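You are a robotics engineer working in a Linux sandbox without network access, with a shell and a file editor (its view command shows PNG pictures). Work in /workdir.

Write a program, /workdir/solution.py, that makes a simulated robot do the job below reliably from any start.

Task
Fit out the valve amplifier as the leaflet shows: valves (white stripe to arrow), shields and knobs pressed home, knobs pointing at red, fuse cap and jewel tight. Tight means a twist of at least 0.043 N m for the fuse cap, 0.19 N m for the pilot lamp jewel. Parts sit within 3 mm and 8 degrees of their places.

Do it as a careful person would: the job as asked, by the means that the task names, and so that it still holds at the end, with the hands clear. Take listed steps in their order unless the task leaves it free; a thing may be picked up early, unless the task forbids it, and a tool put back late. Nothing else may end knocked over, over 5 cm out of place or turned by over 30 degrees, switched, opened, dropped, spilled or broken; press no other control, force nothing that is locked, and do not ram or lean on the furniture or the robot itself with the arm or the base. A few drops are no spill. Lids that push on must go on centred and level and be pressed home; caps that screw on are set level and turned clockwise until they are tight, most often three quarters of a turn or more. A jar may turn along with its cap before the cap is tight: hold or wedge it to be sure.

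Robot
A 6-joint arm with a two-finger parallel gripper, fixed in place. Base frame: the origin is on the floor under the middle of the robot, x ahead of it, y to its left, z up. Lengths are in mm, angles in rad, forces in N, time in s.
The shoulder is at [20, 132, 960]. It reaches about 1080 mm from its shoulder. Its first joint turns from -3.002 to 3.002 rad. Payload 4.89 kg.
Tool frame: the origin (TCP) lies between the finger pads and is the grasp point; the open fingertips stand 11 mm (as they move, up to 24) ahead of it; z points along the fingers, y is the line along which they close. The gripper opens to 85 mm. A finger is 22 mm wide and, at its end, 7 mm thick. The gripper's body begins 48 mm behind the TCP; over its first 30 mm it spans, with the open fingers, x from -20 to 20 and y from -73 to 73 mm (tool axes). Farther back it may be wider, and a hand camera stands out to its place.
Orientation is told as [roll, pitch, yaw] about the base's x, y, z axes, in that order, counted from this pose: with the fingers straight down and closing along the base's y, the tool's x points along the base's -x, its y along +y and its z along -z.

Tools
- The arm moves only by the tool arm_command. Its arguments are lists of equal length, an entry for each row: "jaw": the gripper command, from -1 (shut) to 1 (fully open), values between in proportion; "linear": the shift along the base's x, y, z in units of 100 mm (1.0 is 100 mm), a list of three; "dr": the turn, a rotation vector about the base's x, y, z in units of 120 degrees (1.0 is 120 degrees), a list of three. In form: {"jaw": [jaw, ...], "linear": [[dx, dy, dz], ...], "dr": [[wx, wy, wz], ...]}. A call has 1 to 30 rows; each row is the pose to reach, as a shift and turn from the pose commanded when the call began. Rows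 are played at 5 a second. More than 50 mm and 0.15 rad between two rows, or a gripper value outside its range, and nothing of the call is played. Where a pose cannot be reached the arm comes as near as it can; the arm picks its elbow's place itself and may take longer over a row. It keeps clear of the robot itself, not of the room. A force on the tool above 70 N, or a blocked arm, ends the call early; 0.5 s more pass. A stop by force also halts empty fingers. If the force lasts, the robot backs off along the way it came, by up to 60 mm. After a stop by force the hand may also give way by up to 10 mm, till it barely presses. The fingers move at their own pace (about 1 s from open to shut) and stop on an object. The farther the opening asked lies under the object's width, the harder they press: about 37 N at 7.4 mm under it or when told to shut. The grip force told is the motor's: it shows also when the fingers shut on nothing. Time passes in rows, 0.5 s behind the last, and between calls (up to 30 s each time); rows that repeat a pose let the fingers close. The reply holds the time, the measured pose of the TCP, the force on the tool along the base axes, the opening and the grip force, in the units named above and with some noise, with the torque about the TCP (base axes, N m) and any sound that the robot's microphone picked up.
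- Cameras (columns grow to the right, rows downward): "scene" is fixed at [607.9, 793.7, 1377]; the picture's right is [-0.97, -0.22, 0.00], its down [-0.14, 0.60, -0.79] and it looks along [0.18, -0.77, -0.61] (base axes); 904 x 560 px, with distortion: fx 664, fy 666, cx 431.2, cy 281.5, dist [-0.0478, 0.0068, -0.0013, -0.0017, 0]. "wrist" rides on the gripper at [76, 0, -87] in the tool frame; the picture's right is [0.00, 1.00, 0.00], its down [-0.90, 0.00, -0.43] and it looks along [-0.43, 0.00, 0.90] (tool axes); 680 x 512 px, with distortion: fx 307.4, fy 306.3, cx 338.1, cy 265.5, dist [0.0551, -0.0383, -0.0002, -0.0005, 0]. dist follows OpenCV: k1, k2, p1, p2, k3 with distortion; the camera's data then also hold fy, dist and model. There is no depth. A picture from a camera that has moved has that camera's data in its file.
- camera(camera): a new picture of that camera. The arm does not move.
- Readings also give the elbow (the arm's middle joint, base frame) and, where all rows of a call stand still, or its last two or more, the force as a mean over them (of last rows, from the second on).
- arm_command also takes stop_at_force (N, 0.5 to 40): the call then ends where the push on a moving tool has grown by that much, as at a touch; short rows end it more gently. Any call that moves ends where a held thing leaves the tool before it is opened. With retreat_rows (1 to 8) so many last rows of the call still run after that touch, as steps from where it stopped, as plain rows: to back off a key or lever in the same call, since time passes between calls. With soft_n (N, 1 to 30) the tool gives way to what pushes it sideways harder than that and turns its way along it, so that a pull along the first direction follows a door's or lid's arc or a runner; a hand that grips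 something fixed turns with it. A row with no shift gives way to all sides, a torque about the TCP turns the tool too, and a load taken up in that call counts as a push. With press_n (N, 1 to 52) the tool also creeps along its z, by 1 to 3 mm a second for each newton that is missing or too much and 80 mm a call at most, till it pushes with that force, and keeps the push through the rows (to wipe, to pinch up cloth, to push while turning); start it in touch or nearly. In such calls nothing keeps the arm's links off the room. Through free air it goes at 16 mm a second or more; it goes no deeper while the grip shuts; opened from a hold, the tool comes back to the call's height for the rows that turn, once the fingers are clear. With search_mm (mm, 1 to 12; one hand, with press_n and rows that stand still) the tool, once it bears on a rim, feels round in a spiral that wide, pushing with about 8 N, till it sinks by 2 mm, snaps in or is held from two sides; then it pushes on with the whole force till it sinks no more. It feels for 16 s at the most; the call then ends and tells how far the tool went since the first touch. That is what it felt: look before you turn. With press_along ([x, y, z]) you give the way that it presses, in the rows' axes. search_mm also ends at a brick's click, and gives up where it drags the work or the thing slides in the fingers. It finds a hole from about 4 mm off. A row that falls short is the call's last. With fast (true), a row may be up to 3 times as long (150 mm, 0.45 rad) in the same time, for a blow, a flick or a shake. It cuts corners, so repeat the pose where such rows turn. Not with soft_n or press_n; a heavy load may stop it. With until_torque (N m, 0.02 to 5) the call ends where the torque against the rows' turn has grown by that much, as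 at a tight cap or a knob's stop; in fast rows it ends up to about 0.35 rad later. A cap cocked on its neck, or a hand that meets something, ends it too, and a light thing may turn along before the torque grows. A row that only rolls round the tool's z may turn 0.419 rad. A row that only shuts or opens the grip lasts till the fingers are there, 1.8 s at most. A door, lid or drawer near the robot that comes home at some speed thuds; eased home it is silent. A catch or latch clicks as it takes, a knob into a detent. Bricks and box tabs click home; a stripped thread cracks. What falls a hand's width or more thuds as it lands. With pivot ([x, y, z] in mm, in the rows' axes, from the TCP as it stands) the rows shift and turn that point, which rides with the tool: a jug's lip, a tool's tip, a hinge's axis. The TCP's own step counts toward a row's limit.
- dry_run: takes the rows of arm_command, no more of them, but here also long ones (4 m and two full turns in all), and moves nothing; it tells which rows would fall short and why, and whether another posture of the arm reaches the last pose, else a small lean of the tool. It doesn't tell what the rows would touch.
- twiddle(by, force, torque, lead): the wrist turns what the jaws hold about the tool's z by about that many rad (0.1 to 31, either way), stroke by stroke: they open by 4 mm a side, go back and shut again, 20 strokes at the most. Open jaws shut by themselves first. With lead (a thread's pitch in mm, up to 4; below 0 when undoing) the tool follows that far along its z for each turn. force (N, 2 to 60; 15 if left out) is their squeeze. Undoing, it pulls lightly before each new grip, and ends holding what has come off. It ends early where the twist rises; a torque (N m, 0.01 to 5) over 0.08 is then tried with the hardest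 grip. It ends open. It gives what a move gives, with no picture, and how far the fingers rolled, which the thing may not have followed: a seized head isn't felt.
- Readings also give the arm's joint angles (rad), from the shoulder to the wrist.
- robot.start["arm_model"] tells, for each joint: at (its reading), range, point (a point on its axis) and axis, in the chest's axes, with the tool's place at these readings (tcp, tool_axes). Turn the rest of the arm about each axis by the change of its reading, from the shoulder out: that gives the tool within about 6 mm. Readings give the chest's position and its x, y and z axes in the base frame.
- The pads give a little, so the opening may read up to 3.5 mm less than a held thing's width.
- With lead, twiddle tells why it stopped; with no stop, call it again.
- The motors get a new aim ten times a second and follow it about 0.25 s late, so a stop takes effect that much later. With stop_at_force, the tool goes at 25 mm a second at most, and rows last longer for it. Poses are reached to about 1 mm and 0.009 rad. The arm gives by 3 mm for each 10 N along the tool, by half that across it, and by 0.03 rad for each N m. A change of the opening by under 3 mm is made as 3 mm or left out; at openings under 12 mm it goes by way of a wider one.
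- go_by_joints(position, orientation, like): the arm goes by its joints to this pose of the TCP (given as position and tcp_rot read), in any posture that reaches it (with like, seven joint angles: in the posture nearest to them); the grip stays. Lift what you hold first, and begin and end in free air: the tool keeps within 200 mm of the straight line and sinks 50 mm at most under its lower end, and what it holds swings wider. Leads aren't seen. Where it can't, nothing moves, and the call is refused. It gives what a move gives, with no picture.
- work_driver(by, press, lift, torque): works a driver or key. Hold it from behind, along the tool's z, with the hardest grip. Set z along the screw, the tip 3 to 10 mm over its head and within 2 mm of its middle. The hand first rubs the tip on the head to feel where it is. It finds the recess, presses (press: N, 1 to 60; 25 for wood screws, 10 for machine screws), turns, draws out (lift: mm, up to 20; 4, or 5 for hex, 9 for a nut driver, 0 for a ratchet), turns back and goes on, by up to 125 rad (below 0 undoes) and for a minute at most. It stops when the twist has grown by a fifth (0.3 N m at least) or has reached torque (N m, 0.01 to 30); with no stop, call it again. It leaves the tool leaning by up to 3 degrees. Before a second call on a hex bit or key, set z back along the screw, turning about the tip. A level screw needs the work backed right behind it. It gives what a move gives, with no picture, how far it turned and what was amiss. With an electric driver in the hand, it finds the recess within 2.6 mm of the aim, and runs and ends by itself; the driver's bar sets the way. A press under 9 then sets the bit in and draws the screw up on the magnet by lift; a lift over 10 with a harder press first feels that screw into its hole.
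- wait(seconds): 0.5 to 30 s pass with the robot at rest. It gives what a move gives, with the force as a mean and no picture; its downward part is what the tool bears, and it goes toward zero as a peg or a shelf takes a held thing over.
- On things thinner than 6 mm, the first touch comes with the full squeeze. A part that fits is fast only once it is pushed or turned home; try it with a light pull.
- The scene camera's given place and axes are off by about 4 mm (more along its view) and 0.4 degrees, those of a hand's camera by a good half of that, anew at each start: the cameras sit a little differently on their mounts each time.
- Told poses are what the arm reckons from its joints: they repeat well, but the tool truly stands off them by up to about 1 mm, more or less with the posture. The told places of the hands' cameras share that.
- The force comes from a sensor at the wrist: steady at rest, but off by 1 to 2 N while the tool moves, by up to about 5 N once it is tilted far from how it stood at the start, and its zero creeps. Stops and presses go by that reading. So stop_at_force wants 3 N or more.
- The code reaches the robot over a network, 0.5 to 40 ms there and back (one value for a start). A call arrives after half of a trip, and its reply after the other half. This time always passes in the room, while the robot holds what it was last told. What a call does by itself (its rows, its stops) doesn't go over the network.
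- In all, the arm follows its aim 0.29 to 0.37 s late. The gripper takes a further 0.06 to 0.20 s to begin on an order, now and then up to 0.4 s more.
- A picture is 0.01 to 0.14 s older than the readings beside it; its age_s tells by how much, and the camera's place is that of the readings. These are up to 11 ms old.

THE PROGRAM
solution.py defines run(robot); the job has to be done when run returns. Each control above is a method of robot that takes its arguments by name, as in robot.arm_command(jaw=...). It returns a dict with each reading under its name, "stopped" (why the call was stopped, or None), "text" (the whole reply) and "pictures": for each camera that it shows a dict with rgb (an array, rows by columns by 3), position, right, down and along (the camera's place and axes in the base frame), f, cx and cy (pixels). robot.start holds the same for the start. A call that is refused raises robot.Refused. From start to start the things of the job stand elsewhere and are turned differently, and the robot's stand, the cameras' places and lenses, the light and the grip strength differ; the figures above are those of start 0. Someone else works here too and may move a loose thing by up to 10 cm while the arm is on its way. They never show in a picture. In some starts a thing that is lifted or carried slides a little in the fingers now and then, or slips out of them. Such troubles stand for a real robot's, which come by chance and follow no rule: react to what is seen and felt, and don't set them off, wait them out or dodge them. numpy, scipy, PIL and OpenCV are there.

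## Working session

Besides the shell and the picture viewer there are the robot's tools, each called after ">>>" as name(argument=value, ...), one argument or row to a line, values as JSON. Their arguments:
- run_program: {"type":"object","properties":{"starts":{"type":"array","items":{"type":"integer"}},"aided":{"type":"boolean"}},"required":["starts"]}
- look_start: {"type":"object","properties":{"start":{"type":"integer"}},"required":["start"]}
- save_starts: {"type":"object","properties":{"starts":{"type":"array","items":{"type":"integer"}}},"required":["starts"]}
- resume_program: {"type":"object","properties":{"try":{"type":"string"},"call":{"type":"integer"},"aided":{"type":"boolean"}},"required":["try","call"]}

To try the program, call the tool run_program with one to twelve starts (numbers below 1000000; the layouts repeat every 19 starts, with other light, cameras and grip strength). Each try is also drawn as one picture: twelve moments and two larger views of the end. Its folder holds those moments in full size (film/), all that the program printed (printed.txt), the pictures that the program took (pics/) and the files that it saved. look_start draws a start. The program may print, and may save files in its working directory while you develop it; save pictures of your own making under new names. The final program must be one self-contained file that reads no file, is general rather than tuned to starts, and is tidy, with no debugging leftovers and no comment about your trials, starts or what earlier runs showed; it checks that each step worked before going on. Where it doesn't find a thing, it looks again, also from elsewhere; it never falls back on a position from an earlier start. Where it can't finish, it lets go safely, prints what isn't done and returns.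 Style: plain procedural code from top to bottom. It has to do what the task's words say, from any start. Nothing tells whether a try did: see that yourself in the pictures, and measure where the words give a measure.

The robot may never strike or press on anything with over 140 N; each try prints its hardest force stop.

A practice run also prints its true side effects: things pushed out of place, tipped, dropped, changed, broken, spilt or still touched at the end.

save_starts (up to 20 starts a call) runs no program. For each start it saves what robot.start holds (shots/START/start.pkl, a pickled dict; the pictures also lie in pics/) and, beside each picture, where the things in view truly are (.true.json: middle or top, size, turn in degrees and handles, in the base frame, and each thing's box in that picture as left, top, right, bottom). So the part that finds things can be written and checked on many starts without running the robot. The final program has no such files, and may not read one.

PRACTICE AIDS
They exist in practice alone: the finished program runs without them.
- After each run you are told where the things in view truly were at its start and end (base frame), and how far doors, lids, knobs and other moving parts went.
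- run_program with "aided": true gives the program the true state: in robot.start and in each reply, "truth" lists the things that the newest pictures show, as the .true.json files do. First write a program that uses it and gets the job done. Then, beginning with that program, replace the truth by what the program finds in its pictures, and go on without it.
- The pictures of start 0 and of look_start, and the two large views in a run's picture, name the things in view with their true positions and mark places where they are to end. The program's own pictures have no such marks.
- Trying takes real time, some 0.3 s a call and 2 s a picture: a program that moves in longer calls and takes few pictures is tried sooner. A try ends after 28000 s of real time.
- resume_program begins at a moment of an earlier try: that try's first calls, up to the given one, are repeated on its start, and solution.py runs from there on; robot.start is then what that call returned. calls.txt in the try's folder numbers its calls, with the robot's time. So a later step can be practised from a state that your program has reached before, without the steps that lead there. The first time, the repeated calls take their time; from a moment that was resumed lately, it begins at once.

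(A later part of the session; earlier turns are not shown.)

>>> run_program(
  starts=[129,130,131,132,133,134,135,136,137,138],
)

```text
start 129: the program ran to its end; ended at 1040 s after 469 calls; force stops 0; side effects: none; picture: runs/034_start129/film.png
truly, at the start (base frame, mm): amplifier chassis middle [808.0, 172.0, 801.0], turned -84.0 degrees; mains fuse middle [539.0, 250.0, 760.0], turned -102.0 degrees; preamp valve middle [678.0, 417.0, 774.0], turned -130.0 degrees; preamp valve middle [612.0, 200.0, 781.0], turned -125.0 degrees; valve shield middle [654.0, 75.0, 773.0], turned -64.0 degrees; valve shield middle [639.0, -27.0, 773.0], turned -37.0 degrees; power valve middle [749.0, 435.0, 755.0], turned -139.0 degrees; power valve middle [612.0, 260.0, 790.0], turned -50.0 degrees; rectifier valve middle [612.0, 320.0, 797.0], turned -115.0 degrees; fuse cap middle [538.0, 180.0, 748.0], turned 8.0 degrees; pilot lamp jewel middle [586.0, 127.0, 748.0], turned 154.0 degrees; pointer knob middle [587.0, 512.0, 748.0], turned 159.0 degrees; pointer knob middle [546.0, 461.0, 748.0], turned -152.0 degrees; pointer knob middle [528.0, 382.0, 748.0], turned -24.0 degrees; fuse block middle [539.0, 250.0, 748.0], turned -102.0 degrees; valve block middle [612.0, 320.0, 750.0], turned -90.0 degrees
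truly, at the end (base frame, mm): amplifier chassis middle [808.0, 172.0, 801.0], turned -84.0 degrees; preamp valve middle [794.0, 316.0, 821.0], turned -85.0 degrees; preamp valve middle [801.0, 246.0, 821.0], turned -85.0 degrees; valve shield middle [800.0, 246.0, 829.0], turned 28.0 degrees; valve shield middle [794.0, 316.0, 829.0], turned -2.0 degrees; power valve middle [814.0, 112.0, 830.0], turned -85.0 degrees; power valve middle [807.0, 177.0, 830.0], turned -84.0 degrees; rectifier valve middle [821.0, 37.0, 837.0], turned -87.0 degrees; fuse cap middle [761.0, 31.0, 816.0], turned -7.0 degrees; pilot lamp jewel middle [754.0, 101.0, 807.0], turned 116.0 degrees; pointer knob middle [743.0, 241.0, 807.0], turned -84.0 degrees; pointer knob middle [750.0, 176.0, 807.0], turned -85.0 degrees; pointer knob middle [737.0, 305.0, 807.0], turned -85.0 degrees; fuse block middle [539.0, 250.0, 748.0], turned -102.0 degrees; valve block middle [612.0, 320.0, 750.0], turned -90.0 degrees

start 130: the program ran to its end; ended at 1121 s after 490 calls; force stops 0; side effects: none; picture: runs/034_start130/film.png
truly, at the start (base frame, mm): amplifier chassis middle [937.0, 299.0, 801.0], turned -86.0 degrees; mains fuse middle [676.0, 188.0, 760.0], turned -90.0 degrees; preamp valve middle [762.0, 330.0, 781.0], turned -65.0 degrees; preamp valve middle [762.0, 150.0, 781.0], turned -125.0 degrees; valve shield middle [861.0, 46.0, 773.0], turned 6.0 degrees; valve shield middle [840.0, -43.0, 773.0], turned -18.0 degrees; power valve middle [785.0, 482.0, 755.0], turned -169.0 degrees; power valve middle [762.0, 210.0, 790.0], turned -50.0 degrees; rectifier valve middle [762.0, 270.0, 797.0], turned -115.0 degrees; fuse cap middle [801.0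, 36.0, 748.0], turned 48.0 degrees; pilot lamp jewel middle [696.0, -7.0, 748.0], turned 150.0 degrees; pointer knob middle [679.0, 388.0, 748.0], turned -17.0 degrees; pointer knob middle [683.0, 311.0, 748.0], turned -128.0 degrees; pointer knob middle [680.0, 248.0, 748.0], turned -108.0 degrees
truly, at the end (base frame, mm): amplifier chassis middle [937.0, 299.0, 801.0], turned -86.0 degrees; preamp valve middle [932.0, 374.0, 821.0], turned -88.0 degrees; preamp valve middle [927.0, 443.0, 821.0], turned -87.0 degrees; valve shield middle [932.0, 374.0, 829.0], turned 34.0 degrees; valve shield middle [927.0, 443.0, 829.0], turned 27.0 degrees; power valve middle [942.0, 239.0, 830.0], turned -84.0 degrees; power valve middle [937.0, 304.0, 830.0], turned -85.0 degrees; rectifier valve middle [948.0, 164.0, 838.0], turned -86.0 degrees; fuse cap middle [887.0, 160.0, 816.0], turned 49.0 degrees; pilot lamp jewel middle [882.0, 230.0, 807.0], turned 169.0 degrees; pointer knob middle [870.0, 434.0, 807.0], turned -86.0 degrees; pointer knob middle [875.0, 370.0, 807.0], turned -85.0 degrees; pointer knob middle [879.0, 305.0, 807.0], turned -87.0 degrees; valve block middle [762.0, 270.0, 750.0], turned -90.0 degrees; fuse block middle [676.0, 188.0, 748.0], turned -90.0 degrees; white patch lead middle [755.0, 600.0, 743.0]

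start 131: the program ran to its end; ended at 1454 s after 632 calls; force stops 0; side effects: none; picture: runs/034_start131/film.png
truly, at the start (base frame, mm): amplifier chassis middle [831.0, 330.0, 801.0], turned 92.0 degrees; mains fuse middle [524.0, 249.0, 760.0], turned -78.0 degrees; preamp valve middle [614.0, 411.0, 781.0], turned -55.0 degrees; preamp valve middle [643.0, 233.0, 781.0], turned -115.0 degrees; valve shield middle [627.0, 88.0, 773.0], turned -17.0 degrees; valve shield middle [580.0, 12.0, 773.0], turned -171.0 degrees; power valve middle [687.0, 480.0, 755.0], turned 104.0 degrees; power valve middle [633.0, 292.0, 790.0], turned -40.0 degrees; rectifier valve middle [623.0, 351.0, 797.0], turned -105.0 degrees; fuse cap middle [614.0, 168.0, 748.0], turned -14.0 degrees; pilot lamp jewel middle [549.0, 79.0, 748.0], turned 16.0 degrees; pointer knob middle [625.0, 560.0, 748.0], turned 151.0 degrees; pointer knob middle [525.0, 396.0, 748.0], turned -134.0 degrees; pointer knob middle [505.0, 328.0, 748.0], turned 69.0 degrees
truly, at the end (base frame, mm): amplifier chassis middle [831.0, 330.0, 801.0], turned 92.0 degrees; preamp valve middle [833.0, 255.0, 821.0], turned 89.0 degrees; valve shield middle [833.0, 255.0, 829.0], turned 64.0 degrees; valve shield middle [835.0, 185.0, 829.0], turned -148.0 degrees; power valve middle [830.0, 390.0, 830.0], turned 92.0 degrees; power valve middle [831.0, 325.0, 830.0], turned 89.0 degrees; rectifier valve middle [828.0, 465.0, 837.0], turned 93.0 degrees; fuse cap middle [887.0, 467.0, 816.0], turned -42.0 degrees; pilot lamp jewel middle [889.0, 397.0, 806.0], turned 38.0 degrees; pointer knob middle [892.0, 192.0, 807.0], turned 92.0 degrees; pointer knob middle [888.0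, 322.0, 807.0], turned 92.0 degrees; pointer knob middle [890.0, 257.0, 807.0], turned 91.0 degrees; valve block middle [623.0, 351.0, 750.0], turned -80.0 degrees; fuse block middle [524.0, 249.0, 748.0], turned -78.0 degrees; white patch lead middle [605.0, 650.0, 743.0]; white patch plug middle [724.0, 626.0, 747.0], turned -90.0 degrees

start 132: the program ran to its end; ended at 1265 s after 556 calls; force stops 0; side effects: none; picture: runs/034_start132/film.png
truly, at the start (base frame, mm): amplifier chassis middle [888.0, 7.0, 801.0], turned -90.0 degrees; mains fuse middle [622.0, 62.0, 760.0], turned -83.0 degrees; preamp valve middle [706.0, 183.0, 781.0], turned -65.0 degrees; preamp valve middle [706.0, 3.0, 781.0], turned -125.0 degrees; valve shield middle [705.0, -79.0, 773.0], turned -85.0 degrees; valve shield middle [779.0, -219.0, 773.0], turned 18.0 degrees; power valve middle [841.0, 357.0, 755.0], turned -19.0 degrees; power valve middle [706.0, 63.0, 790.0], turned -50.0 degrees; rectifier valve middle [706.0, 123.0, 797.0], turned -115.0 degrees; fuse cap middle [615.0, -59.0, 748.0], turned -76.0 degrees; pilot lamp jewel middle [662.0, -147.0, 748.0], turned 163.0 degrees; pointer knob middle [764.0, 298.0, 748.0], turned 28.0 degrees; pointer knob middle [623.0, 246.0, 748.0], turned -118.0 degrees; pointer knob middle [634.0, 148.0, 748.0], turned -15.0 degrees; fuse block middle [622.0, 62.0, 748.0], turned -83.0 degrees
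truly, at the end (base frame, mm): amplifier chassis middle [888.0, 7.0, 801.0], turned -90.0 degrees; preamp valve middle [888.0, 152.0, 821.0], turned -89.0 degrees; valve shield middle [888.0, 152.0, 829.0], turned -50.0 degrees; valve shield middle [888.0, 82.0, 829.0], turned 0.0 degrees; power valve middle [888.0, -53.0, 830.0], turned -89.0 degrees; power valve middle [888.0, 12.0, 830.0], turned -90.0 degrees; rectifier valve middle [885.0, -128.0, 838.0], turned -87.0 degrees; fuse cap middle [828.0, -128.0, 816.0], turned -66.0 degrees; pilot lamp jewel middle [828.0, -58.0, 807.0], turned -168.0 degrees; pointer knob middle [830.0, 17.0, 807.0], turned -89.0 degrees; pointer knob middle [831.0, 147.0, 807.0], turned -88.0 degrees; pointer knob middle [831.0, 82.0, 807.0], turned -90.0 degrees; fuse block middle [622.0, 62.0, 748.0], turned -83.0 degrees; valve block middle [706.0, 123.0, 750.0], turned -90.0 degrees

start 133: the program ran to its end; ended at 1069 s after 469 calls; force stops 0; side effects: none; picture: runs/034_start133/film.png
truly, at the start (base frame, mm): amplifier chassis middle [856.0, 202.0, 801.0], turned 87.0 degrees; mains fuse middle [686.0, 50.0, 760.0], turned -84.0 degrees; preamp valve middle [706.0, 303.0, 781.0], turned -66.0 degrees; preamp valve middle [705.0, 123.0, 781.0], turned -126.0 degrees; valve shield middle [794.0, -62.0, 773.0], turned -118.0 degrees; valve shield middle [680.0, -184.0, 773.0], turned -76.0 degrees; power valve middle [707.0, 363.0, 790.0], turned -106.0 degrees; power valve middle [705.0, 183.0, 790.0], turned -51.0 degrees; rectifier valve middle [706.0, 243.0, 797.0], turned -116.0 degrees; fuse cap middle [639.0, 144.0, 748.0], turned -155.0 degrees; pilot lamp jewel middle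 [618.0, -61.0, 748.0], turned -74.0 degrees; pointer knob middle [640.0, 361.0, 748.0], turned -46.0 degrees; pointer knob middle [634.0, 288.0, 748.0], turned -139.0 degrees; pointer knob middle [641.0, 206.0, 748.0], turned -16.0 degrees
truly, at the end (base frame, mm): amplifier chassis middle [856.0, 202.0, 801.0], turned 87.0 degrees; preamp valve middle [853.0, 127.0, 821.0], turned 87.0 degrees; valve shield middle [853.0, 127.0, 829.0], turned -16.0 degrees; valve shield middle [850.0, 57.0, 829.0], turned -58.0 degrees; power valve middle [857.0, 197.0, 830.0], turned 88.0 degrees; power valve middle [860.0, 262.0, 830.0], turned 87.0 degrees; rectifier valve middle [863.0, 337.0, 837.0], turned 88.0 degrees; fuse cap middle [923.0, 334.0, 816.0], turned -157.0 degrees; pilot lamp jewel middle [919.0, 264.0, 807.0], turned -47.0 degrees; pointer knob middle [910.0, 124.0, 807.0], turned 88.0 degrees; pointer knob middle [907.0, 59.0, 807.0], turned 88.0 degrees; pointer knob middle [913.0, 189.0, 807.0], turned 88.0 degrees; valve block middle [706.0, 243.0, 750.0], turned -91.0 degrees; fuse block middle [686.0, 50.0, 748.0], turned -84.0 degrees; white patch lead middle [705.0, 550.0, 743.0]

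start 134: the program ran to its end; ended at 1029 s after 456 calls; force stops 0; side effects: none; picture: runs/034_start134/film.png
truly, at the start (base frame, mm): amplifier chassis middle [950.0, 146.0, 801.0], turned -95.0 degrees; mains fuse middle [679.0, 206.0, 760.0], turned -71.0 degrees; preamp valve middle [785.0, 322.0, 781.0], turned -63.0 degrees; preamp valve middle [792.0, 142.0, 781.0], turned -123.0 degrees; valve shield middle [772.0, 67.0, 773.0], turned 38.0 degrees; valve shield middle [781.0, -57.0, 773.0], turned 89.0 degrees; power valve middle [817.0, 496.0, 755.0], turned 130.0 degrees; power valve middle [790.0, 202.0, 790.0], turned -48.0 degrees; rectifier valve middle [788.0, 262.0, 797.0], turned -113.0 degrees; fuse cap middle [682.0, 121.0, 748.0], turned -175.0 degrees; pilot lamp jewel middle [675.0, -17.0, 748.0], turned -2.0 degrees; pointer knob middle [701.0, 436.0, 748.0], turned -48.0 degrees; pointer knob middle [678.0, 355.0, 748.0], turned -105.0 degrees; pointer knob middle [684.0, 276.0, 748.0], turned -21.0 degrees; fuse block middle [679.0, 206.0, 748.0], turned -71.0 degrees; valve block middle [788.0, 262.0, 750.0], turned -88.0 degrees
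truly, at the end (base frame, mm): amplifier chassis middle [950.0, 146.0, 801.0], turned -95.0 degrees; valve shield middle [957.0, 221.0, 829.0], turned 63.0 degrees; valve shield middle [964.0, 290.0, 829.0], turned 114.0 degrees; power valve middle [945.0, 86.0, 830.0], turned -97.0 degrees; power valve middle [951.0, 151.0, 830.0], turned -95.0 degrees; rectifier valve middle [938.0, 12.0, 837.0], turned -95.0 degrees; fuse cap middle [878.0, 17.0, 816.0], turned 169.0 degrees; pilot lamp jewel middle [884.0, 87.0, 807.0], turned 10.0 degrees; pointer knob middle [907.0, 291.0, 807.0], turned -93.0 degrees; pointer knob middle [900.0, 226.0, 807.0], turned -95.0 degrees; pointer knob middle [894.0, 161.0, 807.0], turned -95.0 degrees; fuse block middle [679.0, 206.0, 748.0], turned -71.0 degrees; valve block middle [788.0, 262.0, 750.0], turned -88.0 degrees

start 135: the program ran to its end; ended at 1035 s after 471 calls; force stops 0; side effects: none; picture: runs/034_start135/film.png
truly, at the start (base frame, mm): amplifier chassis middle [902.0, 35.0, 801.0], turned -85.0 degrees; mains fuse middle [619.0, 42.0, 760.0], turned -93.0 degrees; preamp valve middle [703.0, 168.0, 781.0], turned -64.0 degrees; preamp valve middle [706.0, -12.0, 781.0], turned -124.0 degrees; valve shield middle [751.0, -160.0, 773.0], turned -80.0 degrees; valve shield middle [800.0, -226.0, 773.0], turned 25.0 degrees; power valve middle [742.0, 331.0, 755.0], turned 23.0 degrees; power valve middle [705.0, 48.0, 790.0], turned -49.0 degrees; rectifier valve middle [704.0, 108.0, 797.0], turned -114.0 degrees; fuse cap middle [636.0, -102.0, 748.0], turned 26.0 degrees; pilot lamp jewel middle [748.0, -78.0, 748.0], turned -103.0 degrees; pointer knob middle [632.0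, 298.0, 748.0], turned 147.0 degrees; pointer knob middle [625.0, 175.0, 748.0], turned -144.0 degrees; pointer knob middle [622.0, 119.0, 748.0], turned -2.0 degrees
truly, at the end (base frame, mm): amplifier chassis middle [902.0, 35.0, 801.0], turned -85.0 degrees; preamp valve middle [895.0, 110.0, 821.0], turned -85.0 degrees; preamp valve middle [889.0, 179.0, 821.0], turned -84.0 degrees; valve shield middle [895.0, 110.0, 829.0], turned -135.0 degrees; valve shield middle [888.0, 179.0, 829.0], turned 52.0 degrees; power valve middle [908.0, -25.0, 830.0], turned -86.0 degrees; power valve middle [902.0, 40.0, 830.0], turned -84.0 degrees; rectifier valve middle [915.0, -99.0, 837.0], turned -85.0 degrees; fuse cap middle [855.0, -105.0, 816.0], turned 41.0 degrees; pilot lamp jewel middle [848.0, -35.0, 807.0], turned -82.0 degrees; pointer knob middle [844.0, 40.0, 807.0], turned -83.0 degrees; pointer knob middle [832.0, 169.0, 807.0], turned -85.0 degrees; pointer knob middle [838.0, 104.0, 807.0], turned -84.0 degrees; fuse block middle [619.0, 42.0, 748.0], turned -93.0 degrees; valve block middle [704.0, 108.0, 750.0], turned -89.0 degrees

start 136: the program ran to its end; ended at 1019 s after 468 calls; force stops 0; side effects: none; picture: runs/034_start136/film.png
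truly, at the start (base frame, mm): amplifier chassis middle [752.0, -363.0, 801.0], turned -135.0 degrees; mains fuse middle [539.0, -194.0, 760.0], turned -143.0 degrees; preamp valve middle [772.0, -175.0, 773.0], turned -76.0 degrees; preamp valve middle [592.0, -310.0, 781.0], turned -167.0 degrees; valve shield middle [498.0, -324.0, 773.0], turned -157.0 degrees; valve shield middle [550.0, -583.0, 773.0], turned 171.0 degrees; power valve middle [821.0, -70.0, 755.0], turned -38.0 degrees; power valve middle [632.0, -265.0, 790.0], turned -92.0 degrees; rectifier valve middle [671.0, -220.0, 797.0], turned -157.0 degrees; fuse cap middle [476.0, -400.0, 748.0], turned -126.0 degrees; pilot lamp jewel middle [416.0, -347.0, 748.0], turned -14.0 degrees; pointer knob middle [681.0, -56.0, 748.0], turned 120.0 degrees; pointer knob middle [641.0, -110.0, 748.0], turned -165.0 degrees; pointer knob middle [582.0, -142.0, 748.0], turned -87.0 degrees; valve block middle [671.0, -220.0, 750.0], turned -132.0 degrees; fuse block middle [539.0, -194.0, 748.0], turned -143.0 degrees
truly, at the end (base frame, mm): amplifier chassis middle [752.0, -363.0, 801.0], turned -135.0 degrees; valve shield middle [805.0, -311.0, 829.0], turned -74.0 degrees; valve shield middle [855.0, -261.0, 829.0], turned -158.0 degrees; power valve middle [709.0, -406.0, 830.0], turned -137.0 degrees; power valve middle [756.0, -360.0, 830.0], turned -134.0 degrees; rectifier valve middle [656.0, -458.0, 837.0], turned -135.0 degrees; fuse cap middle [614.0, -415.0, 816.0], turned -121.0 degrees; pilot lamp jewel middle [664.0, -366.0, 807.0], turned 7.0 degrees; pointer knob middle [719.0, -315.0, 807.0], turned -136.0 degrees; pointer knob middle [765.0, -270.0, 807.0], turned -135.0 degrees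; pointer knob middle [811.0, -224.0, 807.0], turned -136.0 degrees; fuse block middle [539.0, -194.0, 748.0], turned -143.0 degrees; valve block middle [671.0, -220.0, 750.0], turned -132.0 degrees

start 137: the program ran to its end; ended at 1674 s after 706 calls; force stops 0; side effects: none; picture: runs/034_start137/film.png
truly, at the start (base frame, mm): amplifier chassis middle [811.0, 227.0, 801.0], turned -87.0 degrees; mains fuse middle [588.0, 245.0, 760.0], turned -90.0 degrees; preamp valve middle [662.0, 380.0, 781.0], turned -65.0 degrees; preamp valve middle [662.0, 200.0, 781.0], turned -125.0 degrees; valve shield middle [647.0, 114.0, 773.0], turned -95.0 degrees; valve shield middle [783.0, -86.0, 773.0], turned -99.0 degrees; power valve middle [662.0, 440.0, 790.0], turned -105.0 degrees; power valve middle [662.0, 260.0, 790.0], turned -50.0 degrees; rectifier valve middle [662.0, 320.0, 797.0], turned -115.0 degrees; fuse cap middle [609.0, 65.0, 748.0], turned -89.0 degrees; pilot lamp jewel middle [716.0, -18.0, 748.0], turned 80.0 degrees; pointer knob middle [651.0, 506.0, 748.0], turned 126.0 degrees; pointer knob middle [585.0, 349.0, 748.0], turned -116.0 degrees; pointer knob middle [605.0, 298.0, 748.0], turned 10.0 degrees; fuse block middle [588.0, 245.0, 748.0], turned -90.0 degrees; valve block middle [662.0, 320.0, 750.0], turned -90.0 degrees
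truly, at the end (base frame, mm): amplifier chassis middle [811.0, 227.0, 801.0], turned -87.0 degrees; preamp valve middle [804.0, 372.0, 821.0], turned -89.0 degrees; preamp valve middle [807.0, 302.0, 821.0], turned -88.0 degrees; valve shield middle [803.0, 372.0, 829.0], turned -79.0 degrees; valve shield middle [807.0, 302.0, 829.0], turned 115.0 degrees; power valve middle [814.0, 167.0, 830.0], turned -87.0 degrees; power valve middle [811.0, 232.0, 830.0], turned -87.0 degrees; rectifier valve middle [817.0, 92.0, 837.0], turned -88.0 degrees; fuse cap middle [758.0, 89.0, 816.0], turned -87.0 degrees; pilot lamp jewel middle [754.0, 159.0, 806.0], turned 123.0 degrees; pointer knob middle [750.0, 299.0, 807.0], turned -87.0 degrees; pointer knob middle [746.0, 364.0, 807.0], turned -88.0 degrees; pointer knob middle [753.0, 234.0, 807.0], turned -87.0 degrees; fuse block middle [588.0, 245.0, 748.0], turned -90.0 degrees; valve block middle [662.0, 320.0, 750.0], turned -90.0 degrees

start 138: the program ran to its end; ended at 1085 s after 485 calls; force stops 0; side effects: none; picture: runs/034_start138/film.png
truly, at the start (base frame, mm): amplifier chassis middle [843.0, -137.0, 801.0], turned 81.0 degrees; mains fuse middle [600.0, -222.0, 760.0], turned -85.0 degrees; preamp valve middle [662.0, 30.0, 781.0], turned -65.0 degrees; preamp valve middle [662.0, -150.0, 781.0], turned -125.0 degrees; valve shield middle [676.0, -270.0, 773.0], turned -61.0 degrees; valve shield middle [685.0, -379.0, 773.0], turned 81.0 degrees; power valve middle [823.0, 145.0, 755.0], turned -173.0 degrees; power valve middle [662.0, -90.0, 790.0], turned -50.0 degrees; rectifier valve middle [662.0, -30.0, 797.0], turned -115.0 degrees; fuse cap middle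 [617.0, -288.0, 748.0], turned -70.0 degrees; pilot lamp jewel middle [592.0, -359.0, 748.0], turned 111.0 degrees; pointer knob middle [688.0, 173.0, 748.0], turned -4.0 degrees; pointer knob middle [593.0, 69.0, 748.0], turned 49.0 degrees; pointer knob middle [589.0, -94.0, 748.0], turned 5.0 degrees; fuse block middle [600.0, -222.0, 748.0], turned -85.0 degrees; valve block middle [662.0, -30.0, 750.0], turned -90.0 degrees
truly, at the end (base frame, mm): amplifier chassis middle [843.0, -137.0, 801.0], turned 81.0 degrees; preamp valve middle [832.0, -211.0, 821.0], turned 82.0 degrees; valve shield middle [832.0, -211.0, 829.0], turned -117.0 degrees; valve shield middle [821.0, -281.0, 829.0], turned 102.0 degrees; power valve middle [853.0, -78.0, 830.0], turned 81.0 degrees; power valve middle [843.0, -142.0, 830.0], turned 82.0 degrees; rectifier valve middle [866.0, -4.0, 838.0], turned 84.0 degrees; fuse cap middle [923.0, -13.0, 816.0], turned -42.0 degrees; pilot lamp jewel middle [912.0, -82.0, 807.0], turned 149.0 degrees; pointer knob middle [898.0, -156.0, 807.0], turned 81.0 degrees; pointer knob middle [879.0, -284.0, 807.0], turned 79.0 degrees; pointer knob middle [889.0, -220.0, 807.0], turned 80.0 degrees; valve block middle [662.0, -30.0, 750.0], turned -90.0 degrees; fuse block middle [600.0, -222.0, 748.0], turned -85.0 degrees
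```

```bash
cd /workdir && ls runs | tail -15 && cmp solution.py v/solution_034.py && wc -l solution.py src/*.py && ls runs/034_start132 && cat runs/034_start132/printed.txt | head; for s in 129 130 131 132 133 134 135 136 137 138; do wc -l runs/034_start$s/calls.txt; done
```

```text
033_start119
033_start121
033_start33
033_start45
033_start76
034_start129
034_start130
034_start131
034_start132
034_start133
034_start134
034_start135
034_start136
034_start137
034_start138
  1755 solution.py
   141 src/a_head.py
   194 src/b_room.py
    98 src/c_motion.py
   152 src/d_pictures.py
   259 src/e_looks.py
   255 src/f_finding.py
   185 src/g_looking.py
   350 src/s_skills.py
    93 src/t_chassis.py
    28 src/u_run.py
  3510 total
calls.txt
film
film.png
pics
printed.txt
solution.py
469 runs/034_start129/calls.txt
490 runs/034_start130/calls.txt
632 runs/034_start131/calls.txt
556 runs/034_start132/calls.txt
469 runs/034_start133/calls.txt
456 runs/034_start134/calls.txt
471 runs/034_start135/calls.txt
468 runs/034_start136/calls.txt
706 runs/034_start137/calls.txt
485 runs/034_start138/calls.txt
```

```bash
cd /workdir && cat src/s_skills.py
```

```text
# ---------------------------------------------------------------- taking and letting go

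def holds(job, part):
    """Whether the fingers have stopped at the part's width."""
    leeway = 4.5 if stands(part.pose) and part.floor < DECK else 17
    return job.reply["opening"] > 1.8 and abs(job.reply["opening"] - span(part)) < leeway


def take(job, part, grasp):
    """Looks at the part once more from just above, and picks it up."""
    shape = KINDS[part.kind]
    above = max(shape.outline[-1][0] - shape.low + 10, 45)
    if travel(job, backed_off(part.pose @ grasp, above), span(part) + OPEN_BY) and still_there(job, part):
        tool = part.pose @ grasp
        move(job, within_reach(backed_off(tool, above - 5)))
        play(job, [within_reach(pose) for pose in line(job.aim, tool, 10)] + [tool], stop_at_force=8)
        if length(difference(job.aim, tool)[:3]) < 3:
            set_fingers(job, 0)
            if holds(job, part):
                part.grasp, job.held, job.dropped = grasp, part, None
                job.loose = [other for other in job.loose if other is not part]
                move(job, raised(job.aim, 22), step=8)
                return holds(job, part)
            set_fingers(job, span(part) + OPEN_BY)
        move(job, within_reach(backed_off(job.aim, above)))
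        job.upset.add(part.kind)
    job.misses.append(middle_of(part))
    job.in_doubt = True
    return False


def let_go(job):
    """Opens the fingers a little and draws them up off the part."""
    part, job.held = job.held, None
    shape = KINDS[part.kind]
    set_fingers(job, max(shape.width, job.reply["opening"]) + 9)
    clear = backed_off(job.aim, shape.outline[-1][0] - shape.low + 8)
    play(job, [within_reach(pose) for pose in line(job.aim, clear, 15)])


def height_over(job, goal):
    """How far the foot of the part in the hand is above its goal."""
    return (measured(job) @ inverse(job.held.grasp))[2, 3] - goal[2, 3]


def press(job, force, rows, **options):
    """Bears down with that force. Unless it searches, the hand also gives way to what pushes it sideways."""
    eased = job.aim if options else shift(*0.18 * felt(job)[:2], 0) @ job.aim
    play(job, [eased] * rows, press_n=force, press_along=[0, 0, -1], **options)


def feel_into(job, goal, entry, search=4):
    """Lowers the part in the hand onto its goal till it bears, and feels for the hole if it stands too high."""
    tool = goal @ job.held.grasp
    above = raised(tool, job.aim[2, 3] - tool[2, 3] - 2)
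    move(job, within_reach(above))
    play(job, [within_reach(pose) for pose in line(above, tool, 4)] + [raised(tool, -1)] * 2, stop_at_force=5)
    if height_over(job, goal) > entry:
        for rows, options in ((8, {}), (5, {}), (6, {"search_mm": search}), (5, {})):
            if height_over(job, goal) > entry and holds(job, job.held):
                press(job, 10 if options else 7, rows, **options)
        press(job, 1, 4)
    return height_over(job, goal) <= entry and holds(job, job.held)


def carry(job, goal):
    """Brings the part in the hand over its goal. Tells whether it arrives there."""
    part = job.held
    return travel(job, raised(goal @ part.grasp, KINDS[part.kind].rise + 12)) and holds(job, part)


def resting_places(job, part, lying=False):
    """Where a part can be put: standing valves and the fuse in a free hole of their block, all else on free mat."""
    if part.kind == "fuse" and not lying:
        spots = [block.pose[:3, 3] for block in job.blocks if block.kind == "fuse block"]
    elif part.kind in VALVES and not lying:
        spots = [hole for hole in block_holes(job)
                 if all(other is part or length(other.pose[:3, 3] - hole) > 20 for other in job.loose)]
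    else:
        grid = placed(job.bench, BENCH_SHEET[::8, ::8]).reshape(-1, 3)
        room = cKDTree(obstacles(job, part)[:, :2]).query(grid[:, :2])[0] - 30 * lying
        x, y, _ = np.abs(placed(inverse(job.chassis), grid)).T - 30 * lying
        free = (mat_margin(job, grid) > 35 + 30 * lying) & (room > 30) & ((x > 230) | (y > 145))
        free &= ~in_the_way(job, grid, 50 + 30 * lying)
        stretch = np.abs(length((grid - FIRST_JOINT)[:, :2]) - 650)
        awkward = stretch + length(grid - job.chassis[:3, 3]) / 2 - 4 * np.minimum(room, 80)
        spots = grid[free][np.argsort(awkward[free])[:12:4]]
    if lying:
        middle = corners_of(part.kind).mean(0)
        stance = turn(0, 0, heading(job.bench[:, 0])) @ turn(0, -LYING_TILT[part.kind], 0) @ shift(*-middle)
    else:
        stance = turn(0, 0, heading(job.chassis[:, 0]))
    return [resting(part.kind, shift(*spot) @ stance, spot[2]) for spot in spots]


def put_down(job, places):
    """Stands the part in the hand on the handiest of these places, and lets go of it."""
    part, points = job.held, obstacles(job)
    shape = KINDS[part.kind]
    options = [min(((pose_cost(points, place @ turn(0, 0, spin) @ part.grasp, shape.width + 9, shape.rise)
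                     + abs(wrapped(spin)) * (part.kind == "knob"), place @ turn(0, 0, spin)) for spin in GRASP_TURNS),
                   key=lambda option: option[0]) for place in places]
    for cost, goal in sorted(options, key=lambda option: option[0])[:2]:
        if holds(job, part) and cost < np.inf and carry(job, goal):
            if feel_into(job, goal, 7 if part.kind in VALVES else 4.5 if part.kind == "fuse" else 30, 6):
                let_go(job)
                floor = floor_under(job, goal[:3, 3])
                pose = resting(part.kind, goal, floor)
                job.loose.append(Record(kind=part.kind, pose=pose, floor=floor, views=[], handled=True))
                return
    if holds(job, part):
        move(job, raised(job.aim, BENCH - job.aim[2, 3]), step=5, stop_at_force=4)
    let_go(job)
    job.in_doubt, job.dropped = True, part.kind
    job.upset.add(part.kind)


def relocate(job, part, places):
    """Takes a part to one of the places. Tells whether there is a way to try it."""
    if part.kind in SMALL and stands(places[0]) and 1.7 < tilt_of(part.pose) < 2.3:
        hold, beyond = shift(0, 0, KINDS[part.kind].hold), tilt_of(part.pose) - 1.7
        part.pose = nudged(part.pose @ hold, np.r_[0, 0, 0, -beyond * unit(swing(part.pose[:3, 2]))]) @ inverse(hold)
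    if part.kind in SMALL and tilt_of(part.pose) - tilt_of(places[0]) > 1:
        places = [raised(place, 4) for place in places]
    anywhere = not stands(places[0]) and part.kind not in SMALL
    plans = [plan_grasp(job, part, places, False, slide) for slide in ((0, -12, 12, -24, -32) if anywhere else (0,))]
    if any(plans):
        take(job, part, min(filter(None, plans), key=lambda plan: plan.cost).grasp)
        if job.held:
            put_down(job, places)
    return any(plans)


def sweeps_for(job, part):
    """Ways to sweep a fallen part with the shut fingers to where it can be gripped, the best first."""
    points, (top, radius) = obstacles(job, part), np.max(KINDS[part.kind].outline, axis=0)
    axis = placed(part.pose, lattice(0, 0, np.linspace(-PINS * (part.kind in VALVES), top, 9)))
    along = turn(0, 0, heading(job.chassis[:, 0] if stands(part.pose) else part.pose[:, 2]))
    grips = [shift(*point) @ along @ turn(0, nod, 0) @ turn(0, 0, roll) @ FINGERS_DOWN @ shift(0, 0, -20)
             for point in axis[2:7] for nod in (0, -0.4, 0.4) for roll in (0, np.pi)]
    walls, options = cKDTree(points[points[:, 2] > part.floor + 14][:, :2]), []
    for quarter, on_top in ((0, False), (2, False), (1, False), (3, False), (1, True), (3, True)):
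        frame = shift(*axis[4]) @ along @ turn(0, 0, quarter * np.pi / 2)
        back = -2 if on_top else -radius - 12 if quarter % 2 else placed(inverse(frame), axis)[:, 0].min() - 12
        tip = frame @ shift(back, 0, radius - 4 if on_top else part.floor + radius - 2 - axis[4, 2])
        tools = [tip @ shift(-3 * abs(np.cos(roll)), -18 * lean, 0) @ turn(lean, nod, 0) @ turn(0, 0, roll)
                 @ FINGERS_DOWN @ shift(0, 0, -fingertip(0))
                 for lean in (0, -0.15, 0.15, -0.35, 0.35) for nod in (0, -0.3, 0.3, -0.6, 0.6) for roll in GRASP_TURNS[::9]]
        costs = np.array([pose_cost(points, tool, 0, 40) for tool in tools])
        for distance in (26,) if on_top else range(15, 181, 15):
            sweep = shift(*frame[:3, 0] * distance)
            moved = axis + sweep[:3, 3] / (2 if on_top else 1)
            room = np.minimum(walls.query(moved[1:-1, :2])[0] - radius, 30)
            off_mat = part.floor == BENCH and mat_margin(job, moved).min() < 10
            if room.min() < -12 or off_mat or (floor_under(job, moved[2:7]) != part.floor).any():
                break
            costs = np.maximum(costs, [cost < np.inf and pose_cost(points, sweep @ tool, 0, 40)
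                                       for cost, tool in zip(costs, tools)])
            grip = min([12] + [pose_cost(points, sweep @ grip, span(part) + OPEN_BY, 25) for grip in grips])
            options.append(Record(cost=costs.min() / 3 + grip - room.mean() / 5 + distance / 25, frees=grip < 12,
                                  tool=tools[np.argmin(costs)], by=sweep))
    return sorted((option for option in options if option.cost < np.inf), key=lambda option: option.cost)


def coax(job, sweeps):
    """Pushes or rolls a fallen part out of a tight spot, mostly by the best of these sweeps."""
    job.sweeps += 1
    sweep = sweeps[0 if job.sweeps % 3 else job.sweeps % len(sweeps)]
    if travel(job, within_reach(raised(sweep.tool, 40)), 0):
        if not move(job, sweep.tool, step=5, stop_at_force=4):
            move(job, raised(job.aim, -2.5))
        move(job, sweep.by @ job.aim, step=4, stop_at_force=10)
        move(job, within_reach(shift(*-3 * unit(sweep.by[:3, 3])) @ raised(job.aim, 40)), step=10)


def move_away(job, part, spot=None):
    """Takes a part to a resting place, farther from the spot if one is given, and standing if that can be done."""
    for lying in (False,) if stands(part.pose) else (True,) if part.floor == DECK else (False, True):
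        places = [place for place in resting_places(job, part, lying)
                  if spot is None or length(place[:3, 3] - spot) > length(part.pose[:3, 3] - spot) + 20]
        if places and relocate(job, part, places):
            return True
    return False


def set_aside(job, part):
    """Puts a part where it is easy to take. Failing that, sweeps it into the open or moves a neighbour out of the way."""
    spot = middle_of(part)
    if missed_at(job, spot) < 3 and move_away(job, part):
        return
    sweeps = [] if stands(part.pose) and part.kind not in SMALL else sweeps_for(job, part)
    if not any(sweep.frees for sweep in sweeps):
        for other in sorted(job.loose, key=lambda other: length(middle_of(other) - spot)):
            beside = other is not part and length(middle_of(other) - spot) < 130
            if beside and (not look_closely(job, other) or move_away(job, other, spot)):
                return
    if sweeps:
        coax(job, sweeps)
    job.in_doubt, job.misses = True, []


def take_stock(job):
    """Looks over everything again. A dropped part is first sought on the deck, the less strictly the longer it stays lost."""
    strictness = 1
    for _ in range(12):
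        part = job.dropped and fallen_on_deck(job, watch_deck(job), job.dropped, strictness)
        if part:
            set_aside(job, part)
        elif not survey(job):
            break
        elif job.dropped and missing(job, job.dropped) and strictness > 0.5:
            strictness *= 0.6
        else:
            return True
    return False


# ---------------------------------------------------------------- fitting

def press_home(job, goal):
    """Presses the part in the hand down till it snaps in, or at least resists a light pull."""
    shape = KINDS[job.held.kind]
    for extra in (0, 8):
        if "snap" not in job.heard and (not extra or height_over(job, goal) <= shape.entry):
            press(job, shape.push + extra, 14)
            press(job, 1, 6)
    if "snap" in job.heard or height_over(job, goal) > 4:
        return "snap" in job.heard
    move(job, raised(job.aim, 1.5))
    fast = felt(job)[2] < -2.5
    press(job, shape.push, 14)
    press(job, 1, 6)
    return fast


def stroke_range(job, axis):
    """How far the hand may turn back and forth about an upright axis from where it is."""
    points, width, ends = obstacles(job, job.held), KINDS[job.held.kind].width + 9, []
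    limit = max(pose_cost(points, job.aim, width, 0) + 1.5, 3)
    for sense in (1, -1):
        angle = 0.0
        while abs(angle) < 1.0:
            cost = pose_cost(points, axis @ turn(0, 0, angle + 0.1 * sense) @ inverse(axis) @ job.aim, width, 0)
            if cost == np.inf or cost > limit and abs(angle) > 0.25:
                break
            angle += 0.1 * sense
        ends.append(angle)
    return ends


def screw_tight(job):
    """Seats the part in the hand on its thread and turns it clockwise, stroke by stroke, till it is tight.

    A part that binds within the first turn is cocked, and is turned back to start anew.
    """
    press(job, 4, 6)
    press(job, 2, 4)
    kind, start = job.held.kind, job.aim
    axis, wide = shift(*(start @ inverse(job.held.grasp))[:3, 3]), KINDS[kind].width + 9
    back, forth = stroke_range(job, axis)
    arc = [axis @ turn(0, 0, angle) @ inverse(axis) @ start for angle in np.arange(back, forth - 0.01, -0.1)]
    at, wound, ease, margin = int(round(back / 0.1)), 0.0, np.zeros(2), 0.1
    for _ in range(60):
        moved = shift(*ease, -np.clip(wound / (2 * np.pi), 0, 2))
        stroke = [moved @ pose for pose in arc]
        ease, binds = ease + 0.05 * felt(job)[:2], False
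        if not play(job, stroke[at:], until_torque=TIGHT[kind] / 2 + 0.17) or twist(job, axis) > 0.07:
            binds = bears_twist(job, moved @ axis, max(TIGHT[kind] + margin, 0.14))
            margin = max(margin - 0.025 * (twist(job, axis) > 0.1), 0.02)
        wound, at, ease = wound - difference(stroke[at], job.aim)[5], 0, ease + 0.05 * felt(job)[:2]
        if binds and wound > 2 * np.pi:
            return True
        way = stroke[int(np.argmin([length(difference(pose, job.aim)[3:]) for pose in stroke]))::-1]
        wound = max(wound - binds * difference(job.aim, way[-1])[5], 0)
        play(job, [job.aim] + way + way[-1:] * 2, [0 if binds else wide] * (len(way) + 1) + [wide, 0])
        if wound > 28 or not holds(job, job.held):
            break
    return False


def twist(job, axis):
    """The torque with which the part in the hand resists being turned clockwise about an upright axis."""
    return felt(job)[5] - np.cross((axis - job.aim)[:3, 3] / 1000, felt(job)[:3])[2]


def bears_twist(job, axis, enough):
    """Leans on the part in the hand a little further. Tells whether it resists with enough twist, and goes on resisting."""
    for _ in range(3):
        if twist(job, axis) < enough:
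            move(job, axis @ turn(0, 0, -0.02 - TIGHT[job.held.kind] / 6) @ inverse(axis) @ job.aim)
    return twist(job, axis) >= enough and move(job, job.aim) and twist(job, axis) > 0.7 * enough


def check_aim(job):
    """Looks where the chassis is now, and whether a valve has rolled in the fingers. Seen so steeply, a roll counts for half."""
    part, view = job.held, take_picture(job)
    locate_chassis(job, [view], (4,))
    if part.kind in VALVES:
        roll = stripe_angle(job, part, measured(job) @ inverse(part.grasp), [view], 13) or 0
        part.grasp = turn(0, 0, -roll / 2) @ part.grasp


def fit(job, part, plan):
    """One attempt to fetch a part and fit it. A part that doesn't go in is put down again."""
    shape, seat = KINDS[part.kind], inverse(job.chassis) @ plan.goal
    done = take(job, part, plan.grasp) and carry(job, plan.goal)
    if done:
        check_aim(job)
        goal, job.heard = job.chassis @ seat, ""
        done = feel_into(job, goal, shape.entry)
        if shape.push:
            done = holds(job, part) and height_over(job, goal) < shape.entry + 26 and press_home(job, goal)
        elif done and part.kind in TIGHT:
            done = screw_tight(job)
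    if done:
        let_go(job)
    elif job.held:
        put_down(job, resting_places(job, part))
    return done


def plan_fit(job, part, place):
    if not stands(part.pose):
        return None
    return plan_grasp(job, part, [job.chassis @ shift(*place)], part.kind in KEYED)


def carry_out(job, kind, place):
    """Fits a part of this kind at its place, looking round and trying again where that is needed."""
    job.clear_deck = watch_deck(job)
    for attempt in range(20):
        if (job.in_doubt or all(part.kind != kind for part in job.loose)) and not take_stock(job):
            break
        plans = [(plan_fit(job, part, place), part) for part in job.loose if part.kind == kind]
        if not plans:
            job.misses = []
            continue
        _, part = sorted(plans, key=lambda pair: pair[0].cost if pair[0] else np.inf)[attempt // 3 % len(plans)]
        ready = look_closely(job, part) and (kind not in VALVES or stands(part.pose) and find_stripe(job, part))
        if job.in_doubt:
            continue
        plan = plan_fit(job, part, place) if ready else None
        if plan is None:
            set_aside(job, part)
        elif fit(job, part, plan):
            job.fitted.append((kind, place))
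            return True
    return False
```

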